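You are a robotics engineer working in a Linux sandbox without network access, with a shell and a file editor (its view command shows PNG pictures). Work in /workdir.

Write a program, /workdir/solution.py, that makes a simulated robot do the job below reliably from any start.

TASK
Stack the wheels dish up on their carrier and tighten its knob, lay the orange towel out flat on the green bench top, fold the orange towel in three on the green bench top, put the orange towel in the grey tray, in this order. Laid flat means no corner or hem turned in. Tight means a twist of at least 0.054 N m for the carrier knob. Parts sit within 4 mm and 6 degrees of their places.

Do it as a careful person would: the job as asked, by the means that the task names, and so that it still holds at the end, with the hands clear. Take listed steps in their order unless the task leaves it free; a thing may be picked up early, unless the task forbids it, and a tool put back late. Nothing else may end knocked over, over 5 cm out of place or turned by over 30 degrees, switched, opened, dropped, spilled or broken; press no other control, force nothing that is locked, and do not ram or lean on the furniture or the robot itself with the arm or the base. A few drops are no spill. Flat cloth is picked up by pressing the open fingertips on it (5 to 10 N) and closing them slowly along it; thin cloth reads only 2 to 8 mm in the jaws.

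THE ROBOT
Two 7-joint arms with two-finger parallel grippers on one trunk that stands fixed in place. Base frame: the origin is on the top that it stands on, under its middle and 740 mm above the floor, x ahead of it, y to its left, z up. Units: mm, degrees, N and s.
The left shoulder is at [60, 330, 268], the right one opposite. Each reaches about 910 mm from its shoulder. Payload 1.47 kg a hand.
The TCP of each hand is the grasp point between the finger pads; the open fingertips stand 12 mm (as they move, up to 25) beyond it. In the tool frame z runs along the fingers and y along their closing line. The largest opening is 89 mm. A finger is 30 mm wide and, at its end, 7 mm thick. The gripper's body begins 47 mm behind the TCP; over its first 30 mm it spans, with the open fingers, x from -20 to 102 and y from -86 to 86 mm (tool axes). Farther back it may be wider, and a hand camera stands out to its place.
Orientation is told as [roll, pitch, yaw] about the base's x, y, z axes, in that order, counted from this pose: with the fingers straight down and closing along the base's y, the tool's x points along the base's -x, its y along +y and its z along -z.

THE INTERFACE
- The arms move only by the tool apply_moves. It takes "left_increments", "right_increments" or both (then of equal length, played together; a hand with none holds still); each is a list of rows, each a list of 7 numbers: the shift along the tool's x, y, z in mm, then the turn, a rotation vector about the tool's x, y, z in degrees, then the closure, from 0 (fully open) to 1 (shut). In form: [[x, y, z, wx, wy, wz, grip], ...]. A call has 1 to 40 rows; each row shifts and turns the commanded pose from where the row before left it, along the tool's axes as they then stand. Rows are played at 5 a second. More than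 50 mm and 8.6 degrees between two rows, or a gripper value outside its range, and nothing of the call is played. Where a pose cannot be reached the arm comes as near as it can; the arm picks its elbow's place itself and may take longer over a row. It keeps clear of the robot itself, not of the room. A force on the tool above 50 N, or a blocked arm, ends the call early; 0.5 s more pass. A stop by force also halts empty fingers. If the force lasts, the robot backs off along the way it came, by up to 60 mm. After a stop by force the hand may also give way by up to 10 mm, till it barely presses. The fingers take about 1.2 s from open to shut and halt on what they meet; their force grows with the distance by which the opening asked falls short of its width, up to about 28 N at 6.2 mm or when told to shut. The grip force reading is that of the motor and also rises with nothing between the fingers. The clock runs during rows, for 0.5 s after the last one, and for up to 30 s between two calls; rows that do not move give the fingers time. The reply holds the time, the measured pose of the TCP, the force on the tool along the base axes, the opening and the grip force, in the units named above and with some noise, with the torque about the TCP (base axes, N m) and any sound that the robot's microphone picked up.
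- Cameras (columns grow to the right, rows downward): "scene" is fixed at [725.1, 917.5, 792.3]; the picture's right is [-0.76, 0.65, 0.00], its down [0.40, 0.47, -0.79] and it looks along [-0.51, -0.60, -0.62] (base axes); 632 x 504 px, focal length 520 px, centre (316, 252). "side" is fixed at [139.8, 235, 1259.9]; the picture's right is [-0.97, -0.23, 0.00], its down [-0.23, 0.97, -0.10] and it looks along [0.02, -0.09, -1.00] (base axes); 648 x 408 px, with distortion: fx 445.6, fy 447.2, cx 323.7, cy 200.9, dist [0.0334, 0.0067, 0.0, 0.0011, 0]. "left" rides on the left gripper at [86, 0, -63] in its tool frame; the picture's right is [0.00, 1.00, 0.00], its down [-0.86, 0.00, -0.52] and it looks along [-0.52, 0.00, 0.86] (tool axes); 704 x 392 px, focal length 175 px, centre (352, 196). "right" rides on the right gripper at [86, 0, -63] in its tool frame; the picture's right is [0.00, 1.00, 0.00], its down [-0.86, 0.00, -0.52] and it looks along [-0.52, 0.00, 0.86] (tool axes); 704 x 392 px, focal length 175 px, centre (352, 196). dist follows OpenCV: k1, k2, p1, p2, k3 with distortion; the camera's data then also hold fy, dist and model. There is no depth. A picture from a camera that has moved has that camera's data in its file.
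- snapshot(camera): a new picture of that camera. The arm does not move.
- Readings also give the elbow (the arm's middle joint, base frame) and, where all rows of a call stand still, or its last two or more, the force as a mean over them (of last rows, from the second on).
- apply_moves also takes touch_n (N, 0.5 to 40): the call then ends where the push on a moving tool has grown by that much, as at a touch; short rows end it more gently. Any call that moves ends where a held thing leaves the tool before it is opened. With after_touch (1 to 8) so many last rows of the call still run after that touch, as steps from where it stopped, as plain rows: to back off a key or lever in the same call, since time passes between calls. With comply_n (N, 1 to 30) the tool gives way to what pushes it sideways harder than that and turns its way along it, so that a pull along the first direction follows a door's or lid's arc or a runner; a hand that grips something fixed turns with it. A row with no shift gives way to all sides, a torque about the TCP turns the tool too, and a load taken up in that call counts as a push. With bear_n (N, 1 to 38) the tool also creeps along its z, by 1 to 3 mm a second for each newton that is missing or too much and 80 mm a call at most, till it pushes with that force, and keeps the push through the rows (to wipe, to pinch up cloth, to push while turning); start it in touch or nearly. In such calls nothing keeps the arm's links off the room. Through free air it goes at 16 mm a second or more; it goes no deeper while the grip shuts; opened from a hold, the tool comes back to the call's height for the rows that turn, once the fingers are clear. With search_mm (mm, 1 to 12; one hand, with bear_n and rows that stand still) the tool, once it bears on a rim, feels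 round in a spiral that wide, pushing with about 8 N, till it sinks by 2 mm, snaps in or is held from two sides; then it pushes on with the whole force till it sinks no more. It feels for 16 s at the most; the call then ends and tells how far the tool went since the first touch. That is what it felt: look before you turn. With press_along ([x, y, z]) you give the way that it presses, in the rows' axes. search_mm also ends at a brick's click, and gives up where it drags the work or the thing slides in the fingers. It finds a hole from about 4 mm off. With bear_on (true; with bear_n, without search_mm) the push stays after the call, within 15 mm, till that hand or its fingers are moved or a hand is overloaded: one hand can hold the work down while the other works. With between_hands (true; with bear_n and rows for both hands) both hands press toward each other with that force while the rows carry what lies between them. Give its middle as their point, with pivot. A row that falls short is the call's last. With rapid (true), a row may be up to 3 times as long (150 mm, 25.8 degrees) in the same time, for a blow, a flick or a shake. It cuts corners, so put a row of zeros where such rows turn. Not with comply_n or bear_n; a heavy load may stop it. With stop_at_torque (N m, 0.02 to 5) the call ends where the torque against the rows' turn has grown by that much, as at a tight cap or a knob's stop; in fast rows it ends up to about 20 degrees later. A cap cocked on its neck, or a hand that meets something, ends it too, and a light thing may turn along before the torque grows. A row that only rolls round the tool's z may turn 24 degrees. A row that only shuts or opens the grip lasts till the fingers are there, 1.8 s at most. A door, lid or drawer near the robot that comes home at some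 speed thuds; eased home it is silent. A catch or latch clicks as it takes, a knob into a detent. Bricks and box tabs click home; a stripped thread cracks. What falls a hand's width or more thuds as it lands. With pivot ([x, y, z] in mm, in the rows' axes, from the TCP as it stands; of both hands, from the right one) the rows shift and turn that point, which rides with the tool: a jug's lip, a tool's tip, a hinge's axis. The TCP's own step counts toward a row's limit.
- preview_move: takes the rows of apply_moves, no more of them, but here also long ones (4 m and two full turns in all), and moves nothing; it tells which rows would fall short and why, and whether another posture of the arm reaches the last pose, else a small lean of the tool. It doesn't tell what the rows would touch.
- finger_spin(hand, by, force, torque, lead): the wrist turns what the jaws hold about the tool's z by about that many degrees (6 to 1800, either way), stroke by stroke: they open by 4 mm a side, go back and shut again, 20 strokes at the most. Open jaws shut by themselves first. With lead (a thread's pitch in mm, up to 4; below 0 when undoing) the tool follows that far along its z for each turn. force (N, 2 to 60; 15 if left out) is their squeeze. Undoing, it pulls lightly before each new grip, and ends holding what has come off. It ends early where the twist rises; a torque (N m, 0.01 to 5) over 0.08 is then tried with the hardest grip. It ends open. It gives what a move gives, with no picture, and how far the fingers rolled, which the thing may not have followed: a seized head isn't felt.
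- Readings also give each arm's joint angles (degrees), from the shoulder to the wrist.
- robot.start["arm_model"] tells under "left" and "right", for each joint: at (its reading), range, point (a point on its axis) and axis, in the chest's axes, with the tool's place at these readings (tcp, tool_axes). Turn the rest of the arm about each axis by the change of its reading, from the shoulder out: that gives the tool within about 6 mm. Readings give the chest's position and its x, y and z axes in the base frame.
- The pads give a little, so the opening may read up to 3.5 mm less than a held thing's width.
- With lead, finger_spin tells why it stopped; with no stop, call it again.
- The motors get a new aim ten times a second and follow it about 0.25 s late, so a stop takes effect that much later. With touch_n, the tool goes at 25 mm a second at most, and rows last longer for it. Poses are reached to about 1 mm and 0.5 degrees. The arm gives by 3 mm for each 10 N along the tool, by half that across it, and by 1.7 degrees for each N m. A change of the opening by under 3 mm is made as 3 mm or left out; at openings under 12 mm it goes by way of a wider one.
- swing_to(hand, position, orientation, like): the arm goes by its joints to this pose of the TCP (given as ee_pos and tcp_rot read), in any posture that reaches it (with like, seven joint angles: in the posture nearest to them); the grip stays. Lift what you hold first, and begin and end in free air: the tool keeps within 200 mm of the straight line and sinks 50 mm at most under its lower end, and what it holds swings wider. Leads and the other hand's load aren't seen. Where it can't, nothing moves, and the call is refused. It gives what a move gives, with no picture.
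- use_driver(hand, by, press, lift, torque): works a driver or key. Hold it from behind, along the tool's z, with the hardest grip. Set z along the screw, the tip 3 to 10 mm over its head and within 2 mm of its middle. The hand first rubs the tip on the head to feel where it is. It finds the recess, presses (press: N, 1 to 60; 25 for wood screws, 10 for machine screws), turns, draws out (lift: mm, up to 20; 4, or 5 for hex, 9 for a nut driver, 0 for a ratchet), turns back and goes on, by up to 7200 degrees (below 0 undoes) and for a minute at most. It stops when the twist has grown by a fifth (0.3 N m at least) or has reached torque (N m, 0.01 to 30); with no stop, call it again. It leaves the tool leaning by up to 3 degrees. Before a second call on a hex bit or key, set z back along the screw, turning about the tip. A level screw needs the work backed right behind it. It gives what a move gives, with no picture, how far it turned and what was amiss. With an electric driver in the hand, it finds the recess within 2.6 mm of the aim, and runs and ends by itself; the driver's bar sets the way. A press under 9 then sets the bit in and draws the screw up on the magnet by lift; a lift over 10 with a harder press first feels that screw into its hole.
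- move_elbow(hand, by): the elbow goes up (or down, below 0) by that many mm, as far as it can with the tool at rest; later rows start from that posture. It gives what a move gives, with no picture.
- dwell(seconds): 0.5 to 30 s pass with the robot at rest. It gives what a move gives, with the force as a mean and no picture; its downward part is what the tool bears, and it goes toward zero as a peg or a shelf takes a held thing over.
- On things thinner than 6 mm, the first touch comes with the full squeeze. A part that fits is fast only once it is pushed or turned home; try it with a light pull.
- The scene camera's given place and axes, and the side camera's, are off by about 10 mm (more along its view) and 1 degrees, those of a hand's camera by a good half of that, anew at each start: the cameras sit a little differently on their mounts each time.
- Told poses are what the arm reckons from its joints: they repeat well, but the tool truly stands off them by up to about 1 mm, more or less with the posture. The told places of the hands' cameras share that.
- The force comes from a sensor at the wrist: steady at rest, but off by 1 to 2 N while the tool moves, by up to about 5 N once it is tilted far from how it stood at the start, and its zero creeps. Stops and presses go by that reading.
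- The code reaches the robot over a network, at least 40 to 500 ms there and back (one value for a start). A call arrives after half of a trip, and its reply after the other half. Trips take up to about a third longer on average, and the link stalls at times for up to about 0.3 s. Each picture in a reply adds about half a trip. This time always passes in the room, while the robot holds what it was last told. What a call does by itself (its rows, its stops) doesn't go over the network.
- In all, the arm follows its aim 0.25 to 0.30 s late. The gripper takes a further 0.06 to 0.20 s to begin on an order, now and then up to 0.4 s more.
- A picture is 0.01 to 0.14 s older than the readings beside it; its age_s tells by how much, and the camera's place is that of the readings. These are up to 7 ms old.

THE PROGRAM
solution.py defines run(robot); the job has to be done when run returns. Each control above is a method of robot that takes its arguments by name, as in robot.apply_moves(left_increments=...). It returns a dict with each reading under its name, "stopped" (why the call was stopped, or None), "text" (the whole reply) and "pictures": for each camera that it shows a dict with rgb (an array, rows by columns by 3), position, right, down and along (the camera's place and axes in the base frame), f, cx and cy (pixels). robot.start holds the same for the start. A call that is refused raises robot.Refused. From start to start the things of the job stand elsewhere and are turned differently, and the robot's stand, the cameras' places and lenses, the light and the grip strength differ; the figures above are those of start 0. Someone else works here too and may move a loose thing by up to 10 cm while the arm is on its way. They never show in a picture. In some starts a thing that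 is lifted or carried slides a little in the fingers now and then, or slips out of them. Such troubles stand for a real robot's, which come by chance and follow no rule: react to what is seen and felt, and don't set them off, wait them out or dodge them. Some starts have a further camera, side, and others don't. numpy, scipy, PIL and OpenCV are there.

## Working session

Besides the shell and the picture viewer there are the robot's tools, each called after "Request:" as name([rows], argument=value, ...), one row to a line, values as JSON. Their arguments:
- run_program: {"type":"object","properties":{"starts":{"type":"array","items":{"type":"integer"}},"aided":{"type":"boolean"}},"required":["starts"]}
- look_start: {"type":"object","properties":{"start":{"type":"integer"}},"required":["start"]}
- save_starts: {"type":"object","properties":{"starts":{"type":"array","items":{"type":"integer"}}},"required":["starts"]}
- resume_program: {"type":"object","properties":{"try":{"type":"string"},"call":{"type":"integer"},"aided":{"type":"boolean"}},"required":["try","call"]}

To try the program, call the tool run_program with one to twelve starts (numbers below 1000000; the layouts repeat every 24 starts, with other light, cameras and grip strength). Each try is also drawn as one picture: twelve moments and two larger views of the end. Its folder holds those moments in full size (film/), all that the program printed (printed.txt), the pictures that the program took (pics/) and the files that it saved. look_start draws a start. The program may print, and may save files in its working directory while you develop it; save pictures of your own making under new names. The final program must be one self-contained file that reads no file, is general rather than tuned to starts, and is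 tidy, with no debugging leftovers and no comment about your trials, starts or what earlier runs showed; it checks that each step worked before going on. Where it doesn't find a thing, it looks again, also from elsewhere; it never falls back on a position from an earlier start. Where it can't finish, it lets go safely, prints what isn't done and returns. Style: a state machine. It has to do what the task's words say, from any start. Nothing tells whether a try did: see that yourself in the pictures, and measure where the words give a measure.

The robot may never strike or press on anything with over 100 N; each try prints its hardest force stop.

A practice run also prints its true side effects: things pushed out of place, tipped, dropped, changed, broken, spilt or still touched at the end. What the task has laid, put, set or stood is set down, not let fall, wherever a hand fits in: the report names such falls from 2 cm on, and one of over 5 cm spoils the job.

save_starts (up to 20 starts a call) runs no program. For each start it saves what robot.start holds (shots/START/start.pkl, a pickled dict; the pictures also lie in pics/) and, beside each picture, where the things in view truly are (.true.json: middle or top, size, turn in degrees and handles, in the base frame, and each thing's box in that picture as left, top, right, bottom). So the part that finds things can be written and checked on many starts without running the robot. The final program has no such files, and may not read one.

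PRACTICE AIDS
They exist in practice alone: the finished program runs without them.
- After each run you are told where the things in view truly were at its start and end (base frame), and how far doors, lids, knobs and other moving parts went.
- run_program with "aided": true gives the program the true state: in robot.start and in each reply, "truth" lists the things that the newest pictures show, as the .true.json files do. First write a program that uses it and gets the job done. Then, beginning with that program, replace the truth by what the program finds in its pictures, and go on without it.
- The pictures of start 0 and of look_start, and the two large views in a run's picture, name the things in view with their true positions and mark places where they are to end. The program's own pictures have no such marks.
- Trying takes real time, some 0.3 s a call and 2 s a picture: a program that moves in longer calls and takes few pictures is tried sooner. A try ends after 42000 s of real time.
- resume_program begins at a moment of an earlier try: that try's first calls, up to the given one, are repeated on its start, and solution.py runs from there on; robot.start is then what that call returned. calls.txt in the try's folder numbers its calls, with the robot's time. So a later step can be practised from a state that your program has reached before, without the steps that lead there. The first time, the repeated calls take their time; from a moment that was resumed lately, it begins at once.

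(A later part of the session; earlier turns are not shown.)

```bash
cd /workdir; cat src/b_vision.py src/c_cell.py
```

```text
# ------------------------------------------------------------------------------------ vision

class View:
    """A picture with its camera, corrected by `mount` (shift and rotation vector, camera axes)."""

    def __init__(self, picture, mount=np.zeros(6)):
        self.picture = picture
        self.position, self.axes = mounted(*told_place(picture), mount)
        self.focal = np.array([picture["f"], picture.get("fy", picture["f"])])
        self.middle = np.array([picture["cx"], picture["cy"]]) - 0.5
        image = cv2.GaussianBlur(np.asarray(picture["rgb"], np.float32), (0, 0), 0.7)
        self.red, self.green, self.blue = cv2.split(image)

    def project(self, points):
        local = (points - self.position) @ self.axes
        return self.middle + self.focal * local[..., :2] / np.maximum(local[..., 2:], 1.0)

    def on_plane(self, pixels, z):
        """Where the rays through these pixels meet the level z, in plan."""
        flat = (np.asarray(pixels, float) - self.middle) / self.focal
        rays = flat @ self.axes[:, :2].T + self.axes[:, 2]
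        return self.position[:2] + rays[..., :2] * (z - self.position[2]) / np.minimum(rays[..., 2:], -1e-3)

    def sample(self, image, points, outside=np.nan):
        pixels = np.clip(self.project(points), -1e4, 1e4).astype(np.float32)
        grid = pixels.reshape(pixels.shape[0], -1, 2)
        values = cv2.remap(np.asarray(image, np.float32), grid, None, cv2.INTER_LINEAR, borderValue=outside)
        return values.reshape(pixels.shape[:-1])

    def shows(self, points):
        """Whether the points lie within the picture and clear of the hand's own fingers."""
        column, row = np.moveaxis(self.project(points), -1, 0)
        aside, below = np.abs(column - self.middle[0]) / self.focal[0], (row - self.middle[1]) / self.focal[1]
        inside = (np.minimum(column, row) > 2) & (column < self.red.shape[1] - 3) & (row < self.red.shape[0] - 3)
        return inside & ((below < 0.24) | (aside > 0.45 + below))

    def greenness(self):
        return np.clip(np.minimum(2 * self.green - self.red - self.blue, 5 * (self.green - self.red)), 0, None)

    def warmth(self):
        return (self.red - self.green - 0.6 * np.maximum(self.green - self.blue, 0)) / (self.red + 15)

    def bench_mask(self):
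        return (self.greenness() > 0.17 * self.green + 2) & (self.blue > 0.55 * self.green) & (self.green > 35)

    def hub_mask(self):
        return (self.blue < 0.72 * self.green - 8) & (self.green > 0.83 * self.red) & (self.green < 1.1 * self.red)

    def knob_mask(self):
        return (self.warmth() > 0.28) & (self.green - self.blue < 0.16 * (self.red - self.blue))

    def dark_mask(self):
        return ~self.bench_mask() & ~self.towel_mask() & (self.green < 135)

    def towel_mask(self):
        return self.warmth() > 0.15


def told_place(picture):
    axes = np.column_stack([picture["right"], picture["down"], picture["along"]])
    return np.array(picture["position"], float), axes


def mounted(position, axes, mount):
    return position + axes @ mount[:3], axes @ Rotation.from_rotvec(mount[3:], degrees=True).as_matrix()


def blobs(mask, least):
    """The pixels (column, row) of each patch of the mask, the largest first."""
    _, labels, stats, _ = cv2.connectedComponentsWithStats(mask.astype(np.uint8))
    sizes = stats[1:, cv2.CC_STAT_AREA]
    return [np.argwhere(labels == index + 1)[:, ::-1] for index in np.argsort(-sizes)[:20] if sizes[index] >= least]


def level_grid(low, high, cell, z):
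    x, y = np.meshgrid(np.arange(low[0], high[0], cell), np.arange(low[1], high[1], cell))
    return np.stack([x, y, np.full_like(x, z)], -1)


Fit = namedtuple("Fit", "centre angle grown share")


def round_rim(radius):
    normals = compass(np.arange(0.0, 360.0, 4.0))
    return radius * normals, normals


def oblong_rim(long_side, short_side):
    points, normals = [], []
    for angle in (0.0, 90.0, 180.0, 270.0):
        for t in np.linspace(-0.85, 0.85, 22):
            points.append((compass(angle) + t * compass(angle + 90)) * [long_side / 2, short_side / 2])
            normals.append(compass(angle))
    return np.array(points), np.array(normals)


def fit_prism(view, feature, rim, heights, centre, angle=0.0, reach=8.0):
    """Fit the silhouette of an upright prism to where `feature` falls off most steeply outward."""
    centre, grown, share = np.array(centre[:2], float), 0.0, 0.0
    for span in (reach, reach / 2, 0.0):
        arms, normals = turned(rim[0], angle), turned(rim[1], angle)
        facing = ((view.position[:2] - centre - arms) * normals).sum(1) > 0
        points = np.column_stack([centre + arms, np.where(facing, *heights)])
        outward = np.column_stack([normals, np.zeros(len(normals))])
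        per_mm = np.maximum(length(view.project(points + outward) - view.project(points)), 0.1)
        offsets = np.maximum(span, 2.5 / per_mm)[:, None] * np.linspace(-1, 1, 41)
        profile = view.sample(feature, points[:, None] + offsets[..., None] * outward[:, None])
        fall = np.nan_to_num(profile[:, :-4] - profile[:, 4:]).clip(0)
        steepest = fall.argmax(1)
        near = np.abs(offsets[:, 2:-2] - offsets[np.arange(len(fall)), steepest + 2][:, None]) * per_mm[:, None] < 2.0
        mass = (fall - 0.5 * fall.max(1, keepdims=True)).clip(0) * near + 1e-9
        found = (mass * offsets[:, 2:-2]).sum(1) / mass.sum(1)
        slope = fall.max(1) / ((offsets[:, 4] - offsets[:, 0]) * per_mm)
        clear = slope > max(0.3 * np.percentile(slope, 75), 2.5)
        if clear.sum() < 12:
            return Fit(centre, angle, grown, 0.0)
        lever = np.radians(arms[:, 0] * normals[:, 1] - arms[:, 1] * normals[:, 0])
        terms = np.column_stack([normals, lever, np.ones(len(normals))])
        change, scale = np.zeros(4), np.maximum(0.5, 0.6 / per_mm)
        for softness in (8.0, 4.0, 2.0, 1.0, 1.0, 1.0):
            weights = clear / scale ** 2 / (1 + ((found - terms @ change) / (softness * scale)) ** 2) ** 2
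            prior = np.diag([1e-6, 1e-6, 1e-6, 0.02 * weights.sum() + 1e-6])
            change = np.linalg.solve(terms.T * weights @ terms + prior, terms.T * weights @ found)
        centre, angle, grown = centre + change[:2], angle + change[2], change[3]
        share = np.mean(clear & (np.abs(found - terms @ change) < 1.6 * scale))
    return Fit(centre, angle, grown, share)


def fit_hub(view, centre, z=HUB_HEIGHT):
    return fit_prism(view, view.red + view.green - 1.5 * view.blue, round_rim(HUB_RADIUS), (z, z), centre, reach=6.0)


def fit_knob(view, centre, z=0.0):
    heights = (z + KNOB_NECK, z + KNOB_HEIGHT)
    return fit_prism(view, view.red - view.green, round_rim(KNOB_RADIUS), heights, centre, reach=6.0)


def fit_foot(view, centre):
    return fit_prism(view, -view.green - 2 * view.greenness(), round_rim(FOOT_RADIUS), (0.0, FOOT_HEIGHT), centre)


class Bench:
    """The outline of the green top, as far as the views show it."""

    def __init__(self, views):
        points = [view.on_plane(patch, 0.0) for view in views for patch in blobs(view.bench_mask(), 1500)]
        if not points:
            raise Setback("the bench top is not in view")
        points = np.concatenate(points)
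        points = points[length(points) < 1500].astype(np.float32)
        self.corners = cv2.convexHull(points)[:, 0].astype(float)
        self.inward = turned(unit(np.roll(self.corners, -1, 0) - self.corners), 90.0)
        self.low, self.high = self.corners.min(0), self.corners.max(0)

    def margin(self, points):
        """How far inside the outline the points lie."""
        return (points[..., :2] @ self.inward.T - (self.corners * self.inward).sum(1)).min(-1)


def ring_share(view, mask, centre, radius, z):
    """How much of a level circle the mask covers."""
    ring = centre + round_rim(radius)[0]
    return view.sample(mask, np.column_stack([ring, np.full(len(ring), z)]), 0.0).mean()


def find_hubs(view, bench, z=HUB_HEIGHT):
    """Fits of the yellow hubs at this level."""
    fits = []
    for patch in blobs(view.hub_mask(), 25):
        points = view.on_plane(patch, z)
        centre = (points.min(0) + points.max(0)) / 2
        if bench.margin(centre) > -10 and 28 < np.ptp(points, axis=0).max() < 65:
            fit = fit_hub(view, centre, z)
            if fit.share > 0.6 and abs(fit.grown) < 2.5 and all(length(fit.centre - f.centre) > 30 for f in fits):
                fits.append(fit)
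    return fits


def patch_middle(mask, near):
    """The pixel in the middle of the mask's patch around the given pixel; NaN where there is none."""
    whole = cv2.morphologyEx(mask.astype(np.uint8), cv2.MORPH_OPEN, np.ones((2, 2)))
    moments = [cv2.moments(cv2.convexHull(patch.astype(np.float32))) for patch in blobs(whole, 150)]
    middles = [np.array([m["m10"], m["m01"]]) / m["m00"] for m in moments if m["m00"] > 0]
    return next((middle for middle in middles if length(middle - near) < 25.0), np.full(2, np.nan))


def find_knobs(view, bench):
    fits = []
    for patch in blobs(view.knob_mask(), 15):
        points = view.on_plane(patch, KNOB_HEIGHT - 4.0)
        if bench.margin(points.mean(0)) > -10 and 18 < np.ptp(points, axis=0).max() < 75:
            fit = fit_knob(view, points.mean(0))
            red = ring_share(view, view.knob_mask(), fit.centre, 9.0, KNOB_HEIGHT)
            on_hub = ring_share(view, view.hub_mask(), fit.centre, 24.0, KNOB_HEIGHT)
            if fit.share > 0.6 and abs(fit.grown) < 2.5 and red > 0.7 and on_hub < 0.3:
                fits.append(fit)
    return fits


def is_foot(view, fit, least_share):
    green = ring_share(view, view.bench_mask(), fit.centre, FOOT_RADIUS - 9.0, FOOT_HEIGHT / 2)
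    return fit.share > least_share and -3.5 < fit.grown < 1.5 and green < 0.17 and view.shows(at_height(fit.centre, 0.0))


def count_stack(view, carrier):
    """How many wheels are on the carrier, by the level at which a hub fits over its foot."""
    misfits = [4.0]
    for count in range(1, WHEEL_COUNT + 1):
        fit = fit_hub(view, carrier, hub_level(count))
        seen = fit.share > 0.45 and ring_share(view, view.hub_mask(), fit.centre, 19.0, hub_level(count)) > 0.4
        misfits.append(0.5 * length(fit.centre - carrier) + abs(fit.grown) if seen else math.inf)
    return int(np.argmin(misfits))


def hub_level(count):
    """Height of the top hub when so many wheels are on the carrier."""
    return FOOT_HEIGHT + (count - 1) * WHEEL_HEIGHT + HUB_HEIGHT


def shape_match(evidence, shape, cell):
    """At each cell of a plan, the mean evidence within the shape less that just around it."""
    reach = cell * math.ceil((length(np.array(shape.half)) + shape.radius + 22.0) / cell)
    gap = shape.gap(level_grid((-reach, -reach), (reach + 1, reach + 1), cell, 0.0))
    inside, around = gap < 0, (gap >= 0) & (gap < 22.0)
    return cv2.filter2D(evidence, -1, inside / inside.sum() - around / around.sum(), borderType=cv2.BORDER_CONSTANT)


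def find_carriers(view, bench):
    """Fits of the carrier's dark round foot, bare or under its wheels."""
    cell = 3.0
    grid = level_grid(bench.low, bench.high, cell, 0.0)
    dark = view.dark_mask()
    covered = np.minimum(view.sample(dark, grid, 0.0), view.sample(dark, grid + [0, 0, FOOT_HEIGHT], 0.0))
    match = shape_match(covered * (bench.margin(grid) > 0), Block((0, 0), FOOT_RADIUS - 2.0, 0.0), cell)
    places = list(grid[(match == cv2.dilate(match, np.ones((15, 15)))) & (match > 0.55) & view.shows(grid)][:12])
    places += [fit.centre for count in range(WHEEL_COUNT) for fit in find_hubs(view, bench, hub_level(count + 1))]
    fits = [fit_foot(view, place) for place in places
            if min(block.gap(place) for block in TRUNK + PEDESTALS) > FOOT_RADIUS - 10]
    return [fit for fit in fits if is_foot(view, fit, 0.57)]


def find_towels(view, bench):
    fits = []
    for patch in blobs(view.towel_mask(), 300):
        points = view.on_plane(patch, 10.0)
        points = points[bench.margin(points) > 0]
        if len(points) > len(patch) / 2 and cv2.contourArea(cv2.convexHull(points.astype(np.float32))) > 6000.0:
            fits.append(Fit(points.mean(0), 0.0, 0.0, min(len(points) / 8000.0, 1.0)))
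    return fits


def tray_outline(tray):
    return Block(tray.centre, 0.0, TRAY_HEIGHT, (TRAY_LENGTH / 2, TRAY_WIDTH / 2), tray.angle)


def tray_walls(tray):
    sides = ((TRAY_LENGTH, TRAY_WIDTH), (TRAY_WIDTH, TRAY_LENGTH)) * 2
    return [Block(tray.centre + compass(tray.angle + 90.0 * index) * (across / 2 - 2.5), 3.0, TRAY_HEIGHT,
                  (2.5, along / 2), tray.angle + 90.0 * index) for index, (across, along) in enumerate(sides)]


def find_trays(view, bench):
    cell = 6.0
    grid = level_grid(bench.low, bench.high, cell, TRAY_HEIGHT - 5)
    grey = ~view.bench_mask() & (view.green > 40) & (np.abs(view.red - view.blue) < 0.3 * view.green)
    evidence = view.sample(grey * 1.0 - view.bench_mask(), grid, 0.0) * (bench.margin(grid) > 0)
    best = (-math.inf, None, None)
    for angle in np.arange(-90.0, 90.0, 4.0):
        match = shape_match(evidence, tray_outline(Fit((0, 0), angle, 0.0, 0.0)), cell)
        if match.max() > best[0]:
            best = (match.max(), grid.reshape(-1, 3)[match.argmax()], angle)
    fit = fit_prism(view, -150 * view.greenness() / (view.green + 20), oblong_rim(TRAY_LENGTH, TRAY_WIDTH),
                    (0.0, TRAY_HEIGHT), best[1], best[2], reach=20.0)
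    return [fit] if best[0] > 1.1 and fit.share > 0.5 and abs(fit.grown) < 8.0 else []


Corner = namedtuple("Corner", "point inward angle arms merit index")
Oblong = namedtuple("Oblong", "centre angle length width")


def oblong_corners(oblong, inset=0.0):
    """Far left, far right, near left and near right corner, looking along the oblong's angle."""
    half = np.array([oblong.length, oblong.width]) / 2 - inset
    return oblong.centre + turned(np.array([(1, 1), (1, -1), (-1, 1), (-1, -1)]) * half, oblong.angle)


class Outline:
    """The towel's outline in plan, counterclockwise, as one view shows it."""

    STEP = 2.0

    def __init__(self, view, near, z=2.0):
        grid = level_grid(near - 330.0, near + 330.0, 1.0, z)
        mask = (view.sample(view.warmth(), grid, -1.0) > 0.12).astype(np.uint8)
        loops = cv2.findContours(mask, cv2.RETR_EXTERNAL, cv2.CHAIN_APPROX_NONE)[0]
        loop = max(loops, key=cv2.contourArea, default=None)
        if loop is None or cv2.contourArea(loop) < 6000.0:
            raise Setback("the towel is not where it was")
        closed = np.concatenate([loop[:1, 0], loop[::-1, 0]]) + grid[0, 0, :2]
        run = np.concatenate([[0.0], np.cumsum(length(np.diff(closed, axis=0)))])
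        points = np.stack([np.interp(np.arange(0.0, run[-1], self.STEP), run, axis) for axis in closed.T], -1)
        self.points = (np.roll(points, 1, 0) + 2 * points + np.roll(points, -1, 0)) / 4
        self.area = cv2.contourArea(loop)
        self.is_whole = view.shows(np.column_stack([points, np.full(len(points), z)])).all()
        centre, sides, angle = cv2.minAreaRect(self.points.astype(np.float32))
        self.box = Oblong(np.array(centre), wrap(angle + 90.0 * (sides[1] > sides[0]), 180.0), max(sides), min(sides))

    def depth(self, point):
        """How far inside the outline the point lies."""
        return cv2.pointPolygonTest(self.points.astype(np.float32), tuple(map(float, point[:2])), True)

    def tip(self, way):
        """The point that lies farthest along the bearing."""
        return self.points[(self.points @ compass(way)).argmax()]

    def hollow(self, one, two):
        """How far the outline falls short of the straight line between two of its points."""
        return max(-self.depth(point) for point in resampled([one, two], 25))

    def is_still_in(self, view, near):
        """Whether a later view shows this outline around the given point."""
        points = level_grid(near - 48.0, near + 49.0, 6.0, 2.0).reshape(-1, 3)
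        depths = np.array([self.depth(point) for point in points])
        parallax = 8.0 if self.area > 0.85 * self.box.length * self.box.width else 18.0
        telling = view.shows(points) & (np.abs(depths) > parallax)
        cloth = view.sample(view.towel_mask(), points, 0.0) > 0.5
        return cloth[telling & (depths > 0)].sum() >= 0.75 * (telling & (depths > 0)).sum() and (
            cloth[telling & (depths < 0)].sum() <= 0.3 * (telling & (depths < 0)).sum())

    def corners(self):
        """The tips of the outline; their merit is near 1 where they look like a corner of the cloth."""
        points = self.points
        turn = wrap(bearing(np.roll(points, -9, 0) - points) - bearing(points - np.roll(points, 9, 0)))
        peaks = (turn > 32.0) & (turn == np.max([np.roll(turn, by) for by in range(-8, 9)], axis=0))
        corners = []
        for index in np.flatnonzero(peaks):
            sides = [points[(index + way * np.arange(2, 46)) % len(points)] for way in (1, -1)]
            arms = [unit(side[10] - side[1]) for side in sides]
            straight = [self.straight_run(side) for side in sides]
            angle = (bearing(arms[1]) - bearing(arms[0])) % 360.0
            merit = math.exp(-((angle - 88.0) / 26.0) ** 2) * (0.3 + 0.4 * min(straight) + 0.3 * max(straight))
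            corners.append(Corner(points[index], compass(bearing(arms[0]) + angle / 2), angle, arms, merit, index))
        return corners

    @staticmethod
    def straight_run(side):
        """The part of a stretch of outline that runs straight from its start."""
        for end in range(4, len(side)):
            if np.abs((side[:end] - side[0]) @ turned(unit(side[end] - side[0]), 90.0)).max() > 2.5:
                return end / len(side)
        return 1.0


class HandEye:
    """Works out how the hand cameras really sit, from hubs seen from several poses."""

    SPREAD = np.array([6.0, 6.0, 8.0, 0.8, 0.8, 0.8])

    def __init__(self):
        self.mount = {hand: np.zeros(6) for hand in HANDS}
        self.marks = {hand: [] for hand in HANDS}
        self.sightings = {hand: [] for hand in HANDS}

    def is_known(self, hand):
        return len(self.sightings[hand]) >= 2 * len(self.marks[hand]) + 2

    def learn(self, hand, view, fits):
        marks = self.marks[hand]
        for fit in fits:
            if fit.share < 0.85:
                continue
            gate = (0.03 if self.is_known(hand) else 0.12) * length(at_height(fit.centre, 0) - view.position)
            gaps = [length(mark - fit.centre) for mark in marks] + [gate]
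            index = int(np.argmin(gaps))
            if index == len(marks):
                marks.append(fit.centre)
            pixel = view.project(at_height(fit.centre, HUB_HEIGHT))
            self.sightings[hand].append((index, *told_place(view.picture), pixel))
        if len(self.sightings[hand]) > len(marks):
            self.solve(hand, view)

    def solve(self, hand, lens):
        index, positions, axes, pixels = (np.array(column) for column in zip(*self.sightings[hand]))

        def misses(unknowns):
            places, turns = mounted(positions, axes, unknowns[:6])
            hubs = np.column_stack([unknowns[6:].reshape(-1, 2)[index], np.full(len(index), HUB_HEIGHT)])
            local = ((hubs - places)[:, None] @ turns)[:, 0]
            miss = (lens.middle + lens.focal * local[:, :2] / local[:, 2:] - pixels) / (0.25 + 40.0 / local[:, 2:])
            return np.concatenate([miss.ravel(), unknowns[:6] / self.SPREAD])

        guess = np.concatenate([self.mount[hand], np.ravel(self.marks[hand])])
        answer = least_squares(misses, guess, loss="soft_l1", f_scale=2.0, max_nfev=25).x
        self.mount[hand], self.marks[hand] = answer[:6], list(answer[6:].reshape(-1, 2))


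# ------------------------------------------------------------------------- what is on the bench

HEADINGS = np.arange(-150.0, 151.0, 7.5)  # counted from the direction in which the arm points
MID_BENCH = np.array([340.0, 0.0])
ASIDE = 70.0  # how far an arm turns outward to make way for the other


def upright_over(hand, point, z, roll=0.0):
    return np.array([point[0], point[1], z, azimuth(hand, point) + roll, 0.0, 0.0])


def parked(hand):
    return upright_over(hand, SHOULDER[hand][:2] + 430.0 * compass(46.0 * SIDE[hand]), 240.0)


def aside(hand):
    return upright_over(hand, SHOULDER[hand][:2] + 465.0 * compass(ASIDE * SIDE[hand]), 240.0)


class Cell:
    """What is known of the things on the bench, and the means to look at them again."""

    def __init__(self, robot):
        self.robot, self.arms, self.hand_eye = robot, Arms(robot), HandEye()
        self.bench = self.carrier = self.knob = self.tray = self.towel = None
        self.wheels, self.stacked, self.surveys = [], 0, 0

    def look(self, hand):
        return View(self.robot.snapshot(camera=hand)["pictures"][hand], self.hand_eye.mount[hand])

    def blocks(self, but=None):
        """The rigid things as obstacles, but for the one at the given place."""
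        blocks = [Block(wheel, WHEEL_RADIUS, WHEEL_HEIGHT) for wheel in self.wheels]
        if self.knob is not None:
            blocks.append(Block(self.knob, KNOB_RADIUS, KNOB_HEIGHT))
        if self.carrier is not None:
            blocks += [Block(self.carrier, FOOT_RADIUS, FOOT_HEIGHT),
                       Block(self.carrier, WHEEL_RADIUS, hub_level(self.stacked)),
                       Block(self.carrier, KNOB_RADIUS, STACK_TOP + KNOB_HEIGHT)]
        if self.tray is not None:
            blocks += tray_walls(self.tray)
        return [block for block in blocks if but is None or length(block.centre - but) > 1.0]

    def clearance(self, points):
        """How far the points lie from the bench's edge and from all that stands on it."""
        blocks = self.blocks() + TRUNK + PEDESTALS + ([] if self.tray is None else [tray_outline(self.tray)])
        return np.minimum.reduce([block.gap(points) for block in blocks] + [self.bench.margin(points)])

    def floor(self, point):
        return TRAY_FLOOR if self.tray is not None and tray_outline(self.tray).gap(point) < 0.0 else 0.0

    def go(self, goals, **how):
        """Bring the hands to their goals; a hand without one waits at the side."""
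        arms = self.arms
        idle = {hand: parked(hand) for hand in HANDS if hand not in goals
                and min(length(arms.aim[hand] - pose) for pose in (parked(hand), aside(hand))) > 10.0}
        for hand, goal in goals.items():
            if OTHER[hand] not in goals and length(goal[:2] - SHOULDER[OTHER[hand]][:2]) < 250.0:
                arms.travel(idle, self.blocks(), **how)
                self.make_way(OTHER[hand], goal)
                idle = {}
        arms.travel({**idle, **goals}, self.blocks(), **how)

    def make_way(self, hand, point):
        """Turn the housing on a waiting arm's shoulder away from a point where the other hand works."""
        toward, pose = SIDE[hand] * azimuth(hand, point), aside(hand)
        first_joint = -90.0 - toward + (95.0 if toward > -30.0 else -95.0)
        if abs(self.arms.reading[hand + "_joint angles"][0] - first_joint) > 25.0:
            orientation = Rotation.from_matrix(axes_of(pose) * [-1, 1, -1]).as_euler("xyz", degrees=True)
            like = [float(first_joint), 0.0, float(-ASIDE - first_joint), 117.0, 0.0, 63.0, 0.0]
            reply = self.robot.swing_to(hand=hand, position=pose[:3].tolist(), orientation=orientation.tolist(), like=like)
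            self.arms.take_over(reply, hand)

    def free_hands(self):
        """Set down whatever the hands hold, open them and draw them up clear of the things."""
        arms = self.arms
        lowered = {hand: [raised(arms.aim[hand], min(30.0 - arms.aim[hand][2], 0.0))] for hand in HANDS if arms.holds(hand)}
        if lowered:
            arms.follow(lowered, step=5.0, touch_n=5.0)
        for hand in HANDS:
            aim = arms.aim[hand]
            arms.move(hand, aim, raised(aim, np.clip(175.0 - aim[2], 0.0, 70.0)),
                      opening=min(arms.width(hand) + 24.0, OPEN), step=20.0)

    def look_down_on(self, hand, point, z, long_way=None, ahead=0.0):
        """Look at the point from above, with the TCP about `ahead` short of it toward the camera's side.

        The picture's long side lies along `long_way` if that is given.
        """
        poses = np.array([upright_over(hand, within_reach(hand, point + shift, 310.0, 640.0), z, roll)
                          for shift in level_grid((-80, -80), (161, 81), 40.0, 0.0).reshape(-1, 3)[:, :2] for roll in HEADINGS])
        beside = ((point - poses[:, :2]) * compass(poses[:, 3])).sum(-1) - ahead
        score = (np.minimum(Body(hand, poses, OPEN).room(self.blocks()), 20.0) - 0.07 * np.abs(beside)
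                 - 0.03 * length(poses[:, :2] - point) - 0.02 * np.abs(poses[:, 3] - self.arms.aim[hand][3])
                 - 10.0 * (length(poses[:, :2] - SHOULDER[OTHER[hand]][:2]) < 250.0))
        if long_way is not None:
            score -= 0.1 * np.abs(wrap(poses[:, 3] - long_way - 90.0, 180.0))
        self.go({hand: poses[score.argmax()]}, opening=OPEN)
        return self.look(hand)

    def nearer_hand(self, point):
        return min(HANDS, key=lambda hand: abs(length(point - SHOULDER[hand][:2]) - 380.0))

    def survey(self):
        """Look over the whole bench, each time from other places."""
        ahead, roll = [(365.0, 0.0), (330.0, 90.0), (430.0, -45.0)][self.surveys % 3]
        self.surveys += 1
        pictures = []
        for middle in (165.0, -165.0):
            self.go({hand: np.array([ahead, middle + 285.0 * SIDE[hand], 320.0, roll * SIDE[hand], 0.0, 0.0])
                     for hand in HANDS}, opening=OPEN)
            pictures += [(hand, self.look(hand).picture) for hand in HANDS]
        self.take_stock(pictures)
        for hand in reversed(HANDS):
            if self.wheels and not self.hand_eye.is_known(hand):
                self.calibrate(hand)
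                self.take_stock(pictures)

    def take_stock(self, pictures):
        views = [View(picture, self.hand_eye.mount[hand]) for hand, picture in pictures]
        self.bench = Bench(views)

        def best_first(finder):
            found = [(fit, view) for view in views for fit in finder(view, self.bench)]
            found.sort(key=lambda pair: length(pair[0].centre - pair[1].position[:2]) - 400.0 * pair[0].share)
            return [fit for fit, _ in found]

        self.carrier = next((fit.centre for fit in best_first(find_carriers)), None)
        self.knob = next((fit.centre for fit in best_first(find_knobs)), None)
        self.towel = next((fit.centre for fit in best_first(find_towels)), None)
        self.tray = next(iter(best_first(find_trays)), None)
        self.wheels = []
        for fit in best_first(self.loose_hubs):
            if all(length(fit.centre - wheel) > 45.0 for wheel in self.wheels):
                self.wheels.append(fit.centre)

    def loose_hubs(self, view, bench):
        fits = find_hubs(view, bench)
        if self.carrier is None or not self.stacked:
            return fits
        top = view.on_plane(view.project(at_height(self.carrier, hub_level(self.stacked))), HUB_HEIGHT)
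        return [fit for fit in fits if length(fit.centre - top) > 35.0]

    def calibrate(self, hand):
        wheel = min(self.wheels, key=lambda wheel: length(wheel - (380.0, 130.0 * SIDE[hand])))
        over = within_reach(hand, np.maximum(wheel, (290.0, -np.inf)), 330.0, 620.0)
        for z, roll in ((250.0, 0.0), (165.0, 110.0), (165.0, 0.0), (165.0, -110.0)):
            self.go({hand: upright_over(hand, over, z, roll)})
            view = self.look(hand)
            self.hand_eye.learn(hand, view, self.loose_hubs(view, self.bench))

    def see_wheel(self, hand, near):
        """Where the wheel that was last seen at `near` lies now, or None."""
        view = self.look(hand)
        self.hand_eye.learn(hand, view, self.loose_hubs(view, self.bench))
        seen = [fit.centre for fit in self.loose_hubs(View(view.picture, self.hand_eye.mount[hand]), self.bench)]
        self.wheels = [wheel for wheel in self.wheels if length(wheel - near) > 1.0]
        fresh = [place for place in seen if length(place - near) < 150.0
                 and all(length(place - wheel) > WHEEL_RADIUS for wheel in self.wheels)]
        found = min(fresh, key=lambda place: length(place - near), default=None)
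        if found is not None:
            self.wheels.append(found)
        return found

    def see_knob(self, hand, near):
        fits = find_knobs(self.look(hand), self.bench)
        self.knob = min((fit.centre for fit in fits), key=lambda place: length(place - near), default=None)
        return self.knob

    def see_tray(self, view):
        """Note where the tray stands now; tell whether it is in the view."""
        fits = find_trays(view, self.bench)
        self.tray = fits[0] if fits else self.tray
        return bool(fits)

    def see_carrier(self, view):
        """Note where the carrier stands now; tell whether it is in the view."""
        fits = [fit_foot(view, self.carrier)]
        if not is_foot(view, fits[0], 0.45):
            fits = find_carriers(view, self.bench)
        if fits:
            self.carrier = min(fits, key=lambda fit: length(fit.centre - self.carrier)).centre
        return bool(fits)
```

```bash
cd /workdir; cat src/d_wheels.py
```

```text
# ------------------------------------------------------------------------- the wheels and knob

class State(Enum):
    SURVEY = auto()
    CHECK_CARRIER = auto()
    PICK_PART = auto()
    SET_ASIDE = auto()
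    BRING_OVER_ROD = auto()
    THREAD_WHEEL = auto()
    START_KNOB = auto()
    TIGHTEN_KNOB = auto()
    CHECK_TOWEL = auto()
    LIFT_TOWEL = auto()
    LAY_TOWEL = auto()
    SMOOTH_TOWEL = auto()
    FOLD_TOWEL = auto()
    STOW_TOWEL = auto()
    CHECK_TRAY = auto()
    FREE_HANDS = auto()
    DONE = auto()


# A kind of part: its size, where its middle lies in the jaws, and how wide they open round it.
Part = namedtuple("Part", "name radius height offset opening mask")
WHEEL = Part("wheel", WHEEL_RADIUS, WHEEL_HEIGHT, (-1.0, 0.0, 18.5), OPEN, View.hub_mask)
KNOB = Part("knob", KNOB_RADIUS, KNOB_HEIGHT, (0.0, 0.0, 20.0), 62.0, View.knob_mask)
Grasp = namedtuple("Grasp", "part hand tilt")

ROD_CLEARING_TILT = 22.0  # lets the rod pass the palm while the lower two wheels go down
ANY_TILT = (0.0, 11.0, -12.0, ROD_CLEARING_TILT, -25.0, 32.0)
KNOB_TORQUE = 0.08
KNOB_GRIP_LEVEL = STACK_TOP + 32.0  # keeps the fingertips off the top wheel
THREAD_TURNS = 6.3


def grasp_offset(grasp):
    """Where the part's middle lies in the tool frame; a steep grasp keeps the fingertips off the bench."""
    part, slant = grasp.part, math.radians(abs(grasp.tilt))
    deepest = (part.height / 2 - 2.5 - 15.0 * math.sin(slant)) / math.cos(slant)
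    return part.offset[:2] + (max(part.offset[2], tip_length(2 * part.radius) - deepest),)


def grasp_pose(grasp, place, bottom, heading):
    """The pose(s) that hold the part level over the place, with its underside at the given height."""
    middle = at_height(place, bottom + grasp.part.height / 2)
    return pose_holding(middle, grasp_offset(grasp), heading, compass(heading) * grasp.tilt)


def attempt_key(grasp, place):
    return (grasp, *np.round(place / 40.0))


class CarrierWork:
    """The states that stack the wheels and screw the knob down."""

    def __init__(self, cell):
        self.cell, self.arms = cell, cell.arms
        self.grasp = self.picked_at = None
        self.attempts = Counter()  # of each grasp at each place, since the last part went on
        self.knob_is_on = self.knob_is_tight = False

    # Planning.

    def best_heading(self, grasp, place, bottoms):
        """(room, heading) for holding the part over the place at each of the heights."""
        headings = azimuth(grasp.hand, place) + HEADINGS
        present = self.arms.aim[grasp.hand][3]
        headings[np.abs(headings - present).argmin()] = np.clip(present, headings[0], headings[-1])
        poses = np.stack([grasp_pose(grasp, place, bottom, headings) for bottom in bottoms])
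        blocks = self.cell.blocks(but=place)
        room = Body(grasp.hand, poses, grasp.part.opening).room(blocks).min(0)
        score = np.minimum(room, 24.0) - 0.02 * np.abs(headings - present)
        if self.cell.towel is not None:
            heap = Block(self.cell.towel, 140.0, 60.0)
            score += 0.1 * np.minimum(heap.distance(point_on(poses[0], CAMERA)) - 30.0, 0.0)
        return room[score.argmax()], headings[score.argmax()]

    def pick_heading(self, grasp, place):
        return self.best_heading(grasp, place, (0.0, 50.0))

    def rod_heading(self, grasp):
        seat = FOOT_HEIGHT + self.cell.stacked * WHEEL_HEIGHT
        return self.best_heading(grasp, self.cell.carrier, (seat, ROD_TOP + 20.0))

    def tilts_for_rod(self):
        if self.cell.stacked == WHEEL_COUNT:
            return (0.0,)
        return (ROD_CLEARING_TILT,) if self.cell.stacked < 2 else ANY_TILT[:-1]

    def choose_spot(self):
        """A free spot where the held part can be set down, and taken up again for the rod."""
        cell, part = self.cell, self.grasp.part
        onward = max((Grasp(part, hand, tilt) for hand in HANDS for tilt in self.tilts_for_rod()),
                     key=lambda grasp: self.rod_heading(grasp)[0])
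        spots = level_grid((130.0, -260.0), (471.0, 521.0), 20.0, 0.0).reshape(-1, 3)[:, :2]
        free = cell.clearance(spots)
        if cell.towel is not None:
            free = np.minimum(free, length(spots - cell.towel) - 140.0)
        reach = np.maximum(*[np.abs(length(spots - SHOULDER[grasp.hand][:2]) - 450.0) for grasp in (self.grasp, onward)])
        merit = np.minimum(free, 85.0) - 0.03 * length(spots - MID_BENCH) - 0.5 * np.maximum(reach - 190.0, 0.0)
        return max(spots[np.argsort(-merit)[:15]],
                   key=lambda spot: min(self.pick_heading(self.grasp, spot)[0], self.pick_heading(onward, spot)[0], 10.0))

    def choose_grasp(self):
        """(grasp, place, whether the part can go to the rod in that grasp)."""
        part, places = (KNOB, [self.cell.knob]) if self.cell.stacked == WHEEL_COUNT else (WHEEL, self.cell.wheels)
        grasps = [Grasp(part, hand, tilt) for hand in HANDS for tilt in ANY_TILT]
        at_rod = {grasp: self.rod_heading(grasp)[0] for grasp in grasps if grasp.tilt in self.tilts_for_rod()}
        enough = min(max(at_rod.values()) - 1.0, 6.0)
        options = []
        for grasp in grasps:
            for place in places:
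                room = self.pick_heading(grasp, place)[0]
                direct = at_rod.get(grasp, -math.inf) >= enough and room >= 4.0
                score = (100.0 * direct + min(room, at_rod[grasp] if direct else room, 20.0) - 0.1 * abs(grasp.tilt)
                         - 0.01 * length(place - self.cell.carrier) - 0.005 * length(place - self.arms.aim[grasp.hand][:2])
                         - 60.0 * max(self.attempts[attempt_key(grasp, place)] - 1, 0))
                options.append((score, grasp, place, direct))
        return max(options, key=lambda option: option[0])[1:]

    # Sensing.

    def holds_part(self):
        grasp = self.grasp
        return bool(grasp) and self.arms.holds(grasp.hand) and abs(self.arms.width(grasp.hand) - 2 * grasp.part.radius) < 5.0

    def place_in_jaws(self, view):
        """The pixel in the middle of the held part's coloured face."""
        face = point_on(self.arms.pose(self.grasp.hand), np.add(grasp_offset(self.grasp), (0, 0, -10)))
        return patch_middle(self.grasp.part.mask(view), view.project(face))

    def underside(self):
        return point_on(self.arms.pose(self.grasp.hand), grasp_offset(self.grasp))[2] - self.grasp.part.height / 2

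    def lower_to(self, bottom, step, force):
        hand = self.grasp.hand
        drop = self.underside() - bottom + self.arms.aim[hand][2] - self.arms.pose(hand)[2]
        return self.arms.move(hand, raised(self.arms.aim[hand], -drop), step=step, touch_n=force)

    def let_go(self, rise):
        hand, opening = self.grasp.hand, min(2 * self.grasp.part.radius + 22.0, OPEN)
        self.arms.move(hand, self.arms.aim[hand], raised(self.arms.aim[hand], rise), opening=opening, step=25.0)

    # States.

    def check_carrier(self):
        cell = self.cell
        hand = self.grasp.hand if self.grasp else cell.nearer_hand(cell.carrier)
        view = cell.look_down_on(hand, cell.carrier, 205.0)
        if not cell.see_carrier(view):
            raise Setback("the carrier is not where it was")
        self.knob_is_on = any(ring_share(view, view.knob_mask(), cell.carrier, 10.0, STACK_TOP + KNOB_HEIGHT + rise) > 0.7
                              for rise in (0.0, 8.0)) and cell.stacked == WHEEL_COUNT
        if self.knob_is_on:
            return State.CHECK_TOWEL if self.knob_is_tight else State.TIGHTEN_KNOB
        cell.stacked, self.knob_is_tight = count_stack(view, cell.carrier), False
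        if cell.stacked < WHEEL_COUNT and not cell.wheels:
            raise Setback("no loose wheel is in view")
        if cell.stacked == WHEEL_COUNT and cell.knob is None:
            raise Setback("the knob is not in view")
        return State.PICK_PART

    def pick_part(self):
        cell, arms = self.cell, self.arms
        grasp, place, direct = self.choose_grasp()
        part, hand = grasp.part, grasp.hand
        heading = self.pick_heading(grasp, place)[1]
        self.attempts[attempt_key(grasp, place)] += 1
        cell.go({hand: grasp_pose(grasp, place, 42.0, heading)}, opening=part.opening)
        seen = (cell.see_wheel if part is WHEEL else cell.see_knob)(hand, place)
        if seen is None:
            raise Setback(f"the {part.name} is not where it was")
        if length(seen - place) > 9.0:
            return State.PICK_PART
        self.grasp, pose = grasp, grasp_pose(grasp, seen, 0.0, heading)
        arms.settle(hand, raised(pose, 24.0))
        if arms.move(hand, raised(arms.aim[hand], -24.0), step=5.0, touch_n=4.0):
            arms.move(hand, raised(pose, 42.0))
            return State.PICK_PART
        arms.grip(hand, 0.0)
        if not self.holds_part():
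            self.let_go(42.0)
            return State.PICK_PART
        self.picked_at = self.place_in_jaws(cell.look(hand))
        cell.wheels = [wheel for wheel in cell.wheels if length(wheel - seen) > 1.0]
        cell.knob = None if part is KNOB else cell.knob
        arms.move(hand, raised(pose, 50.0), step=20.0)
        return State.BRING_OVER_ROD if direct else State.SET_ASIDE

    def set_aside(self):
        """Set the part down, to take it up anew."""
        if not self.holds_part():
            raise Setback(f"the {self.grasp.part.name} slipped out")
        cell, grasp, spot = self.cell, self.grasp, self.choose_spot()
        cell.go({grasp.hand: grasp_pose(grasp, spot, 45.0, self.pick_heading(grasp, spot)[1])}, load=grasp.part.radius)
        self.lower_to(12.0, 5.0, 6.0)
        self.lower_to(-8.0, 2.0, 3.0)
        self.let_go(60.0)
        if grasp.part is WHEEL:
            cell.wheels.append(spot)
        else:
            cell.knob = spot
        return State.CHECK_CARRIER

    def bring_over_rod(self):
        if not self.holds_part():
            raise Setback(f"the {self.grasp.part.name} slipped out")
        cell, grasp = self.cell, self.grasp
        expected, heading = cell.carrier, self.rod_heading(grasp)[1]
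        cell.go({grasp.hand: grasp_pose(grasp, expected, ROD_TOP + 24.0, heading)}, load=grasp.part.radius)
        view = cell.look(grasp.hand)
        slid = length(self.place_in_jaws(view) - self.picked_at)
        print("DEV slid", slid, self.picked_at)
        if slid > 3.0 + 0.5 * len(self.attempts) ** 1.5 or not cell.see_carrier(view):
            return State.SET_ASIDE
        if length(cell.carrier - expected) > 9.0:
            return State.BRING_OVER_ROD
        self.arms.settle(grasp.hand, grasp_pose(grasp, cell.carrier, ROD_TOP + 5.0, heading))
        return State.THREAD_WHEEL if grasp.part is WHEEL else State.START_KNOB

    def thread_wheel(self):
        arms, hand = self.arms, self.grasp.hand
        seat = FOOT_HEIGHT + self.cell.stacked * WHEEL_HEIGHT
        over_rod = arms.aim[hand][2] + 19.0
        if self.lower_to(max(ROD_TOP - 24.0, seat + 6.0), 3.0, 4.0) and self.holds_part():
            arms.move(hand, *[arms.aim[hand]] * 5, bear_n=8.0, search_mm=5.0)
        for force in (10.0, 14.0, 18.0, 22.0):
            if self.holds_part() and self.underside() > seat + 7.0:
                self.lower_to(seat + 4.0, 5.0, force)
        if self.holds_part() and self.underside() > seat + 1.0:
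            self.lower_to(seat - 2.0, 1.5, 4.0)
        if not self.holds_part():
            self.let_go(over_rod - arms.aim[hand][2])
            raise Setback("the wheel slipped out")
        if self.underside() > seat + 12.0:
            arms.move(hand, raised(arms.aim[hand], over_rod - arms.aim[hand][2]), step=10.0)
            return State.SET_ASIDE
        self.let_go(over_rod - arms.aim[hand][2])
        self.attempts.clear()
        return State.CHECK_CARRIER

    def start_knob(self):
        """Set the knob on the rod and run it most of the way down, in long strokes of the wrist."""
        arms, hand = self.arms, self.grasp.hand
        last, first = self.stroke_range(hand, arms.aim[hand])
        self.roll_to(first, arms.aim[hand][2])
        touched = self.lower_to(ROD_TOP - 8.0, 1.5, 3.0)
        if not self.holds_part():
            raise Setback("the knob slipped out")
        if not touched:
            arms.move(hand, raised(arms.aim[hand], 32.0))
            return State.SET_ASIDE
        to_turn = 360.0 * (THREAD_TURNS - 0.5)
        while True:
            stroke = min(first - last, to_turn)
            to_turn -= stroke
            stopped = self.roll_to(first - stroke, arms.aim[hand][2] - THREAD_PITCH * stroke / 360.0,
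                                   stop_at_torque=2.0 * KNOB_TORQUE)
            arms.grip(hand, 2 * KNOB_RADIUS + 15.0)
            if stopped or min(stroke, to_turn) < 45.0:
                return State.TIGHTEN_KNOB
            self.roll_to(first, max(arms.aim[hand][2], KNOB_GRIP_LEVEL))
            arms.grip(hand, 0.0)
            if not self.holds_part():
                self.let_go(40.0)
                raise Setback("the knob came off the rod")

    def tighten_knob(self):
        cell, arms = self.cell, self.arms
        self.grasp = self.grasp if self.grasp and self.grasp.part is KNOB else max(
            (Grasp(KNOB, hand, 0.0) for hand in HANDS), key=lambda grasp: self.rod_heading(grasp)[0])
        hand = self.grasp.hand
        if length(arms.aim[hand][:2] - cell.carrier) > 4.0 or self.underside() > ROD_TOP + 10.0:
            over = grasp_pose(self.grasp, cell.carrier, ROD_TOP + 30.0, self.rod_heading(self.grasp)[1])
            cell.go({hand: over}, opening=KNOB.opening)
            arms.settle(hand, over)
            self.lower_to(STACK_TOP + 3.0, 5.0, 4.0)
        self.roll_to(np.mean(self.stroke_range(hand, arms.aim[hand])), KNOB_GRIP_LEVEL)
        reply = cell.robot.finger_spin(hand=hand, by=900, force=15, torque=KNOB_TORQUE, lead=THREAD_PITCH)
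        arms.take_over(reply, hand)
        self.knob_is_tight = "twist" in (reply["stopped"] or "")
        self.let_go(40.0)
        return State.CHECK_CARRIER

    def stroke_range(self, hand, pose):
        """The least and greatest heading to which the upright hand can roll freely at this pose."""
        turns = np.arange(-360.0, 361.0, 6.0)
        poses = np.tile(pose, (len(turns), 1))
        poses[:, 3] += turns
        room = Body(hand, poses, 2 * KNOB_RADIUS + 15.0).room(self.cell.blocks(but=self.cell.carrier))
        barred = turns[room < min(room[len(turns) // 2] - 10.0, 8.0)]
        return pose[3] + barred[barred < 0].max() + 6.0, pose[3] + barred[barred > 0].min() - 6.0

    def roll_to(self, heading, z, **options):
        pose = self.arms.aim[self.grasp.hand].copy()
        pose[2:4] = z, heading
        return self.arms.move(self.grasp.hand, pose, turn=23.0, rapid=True, **options)
```

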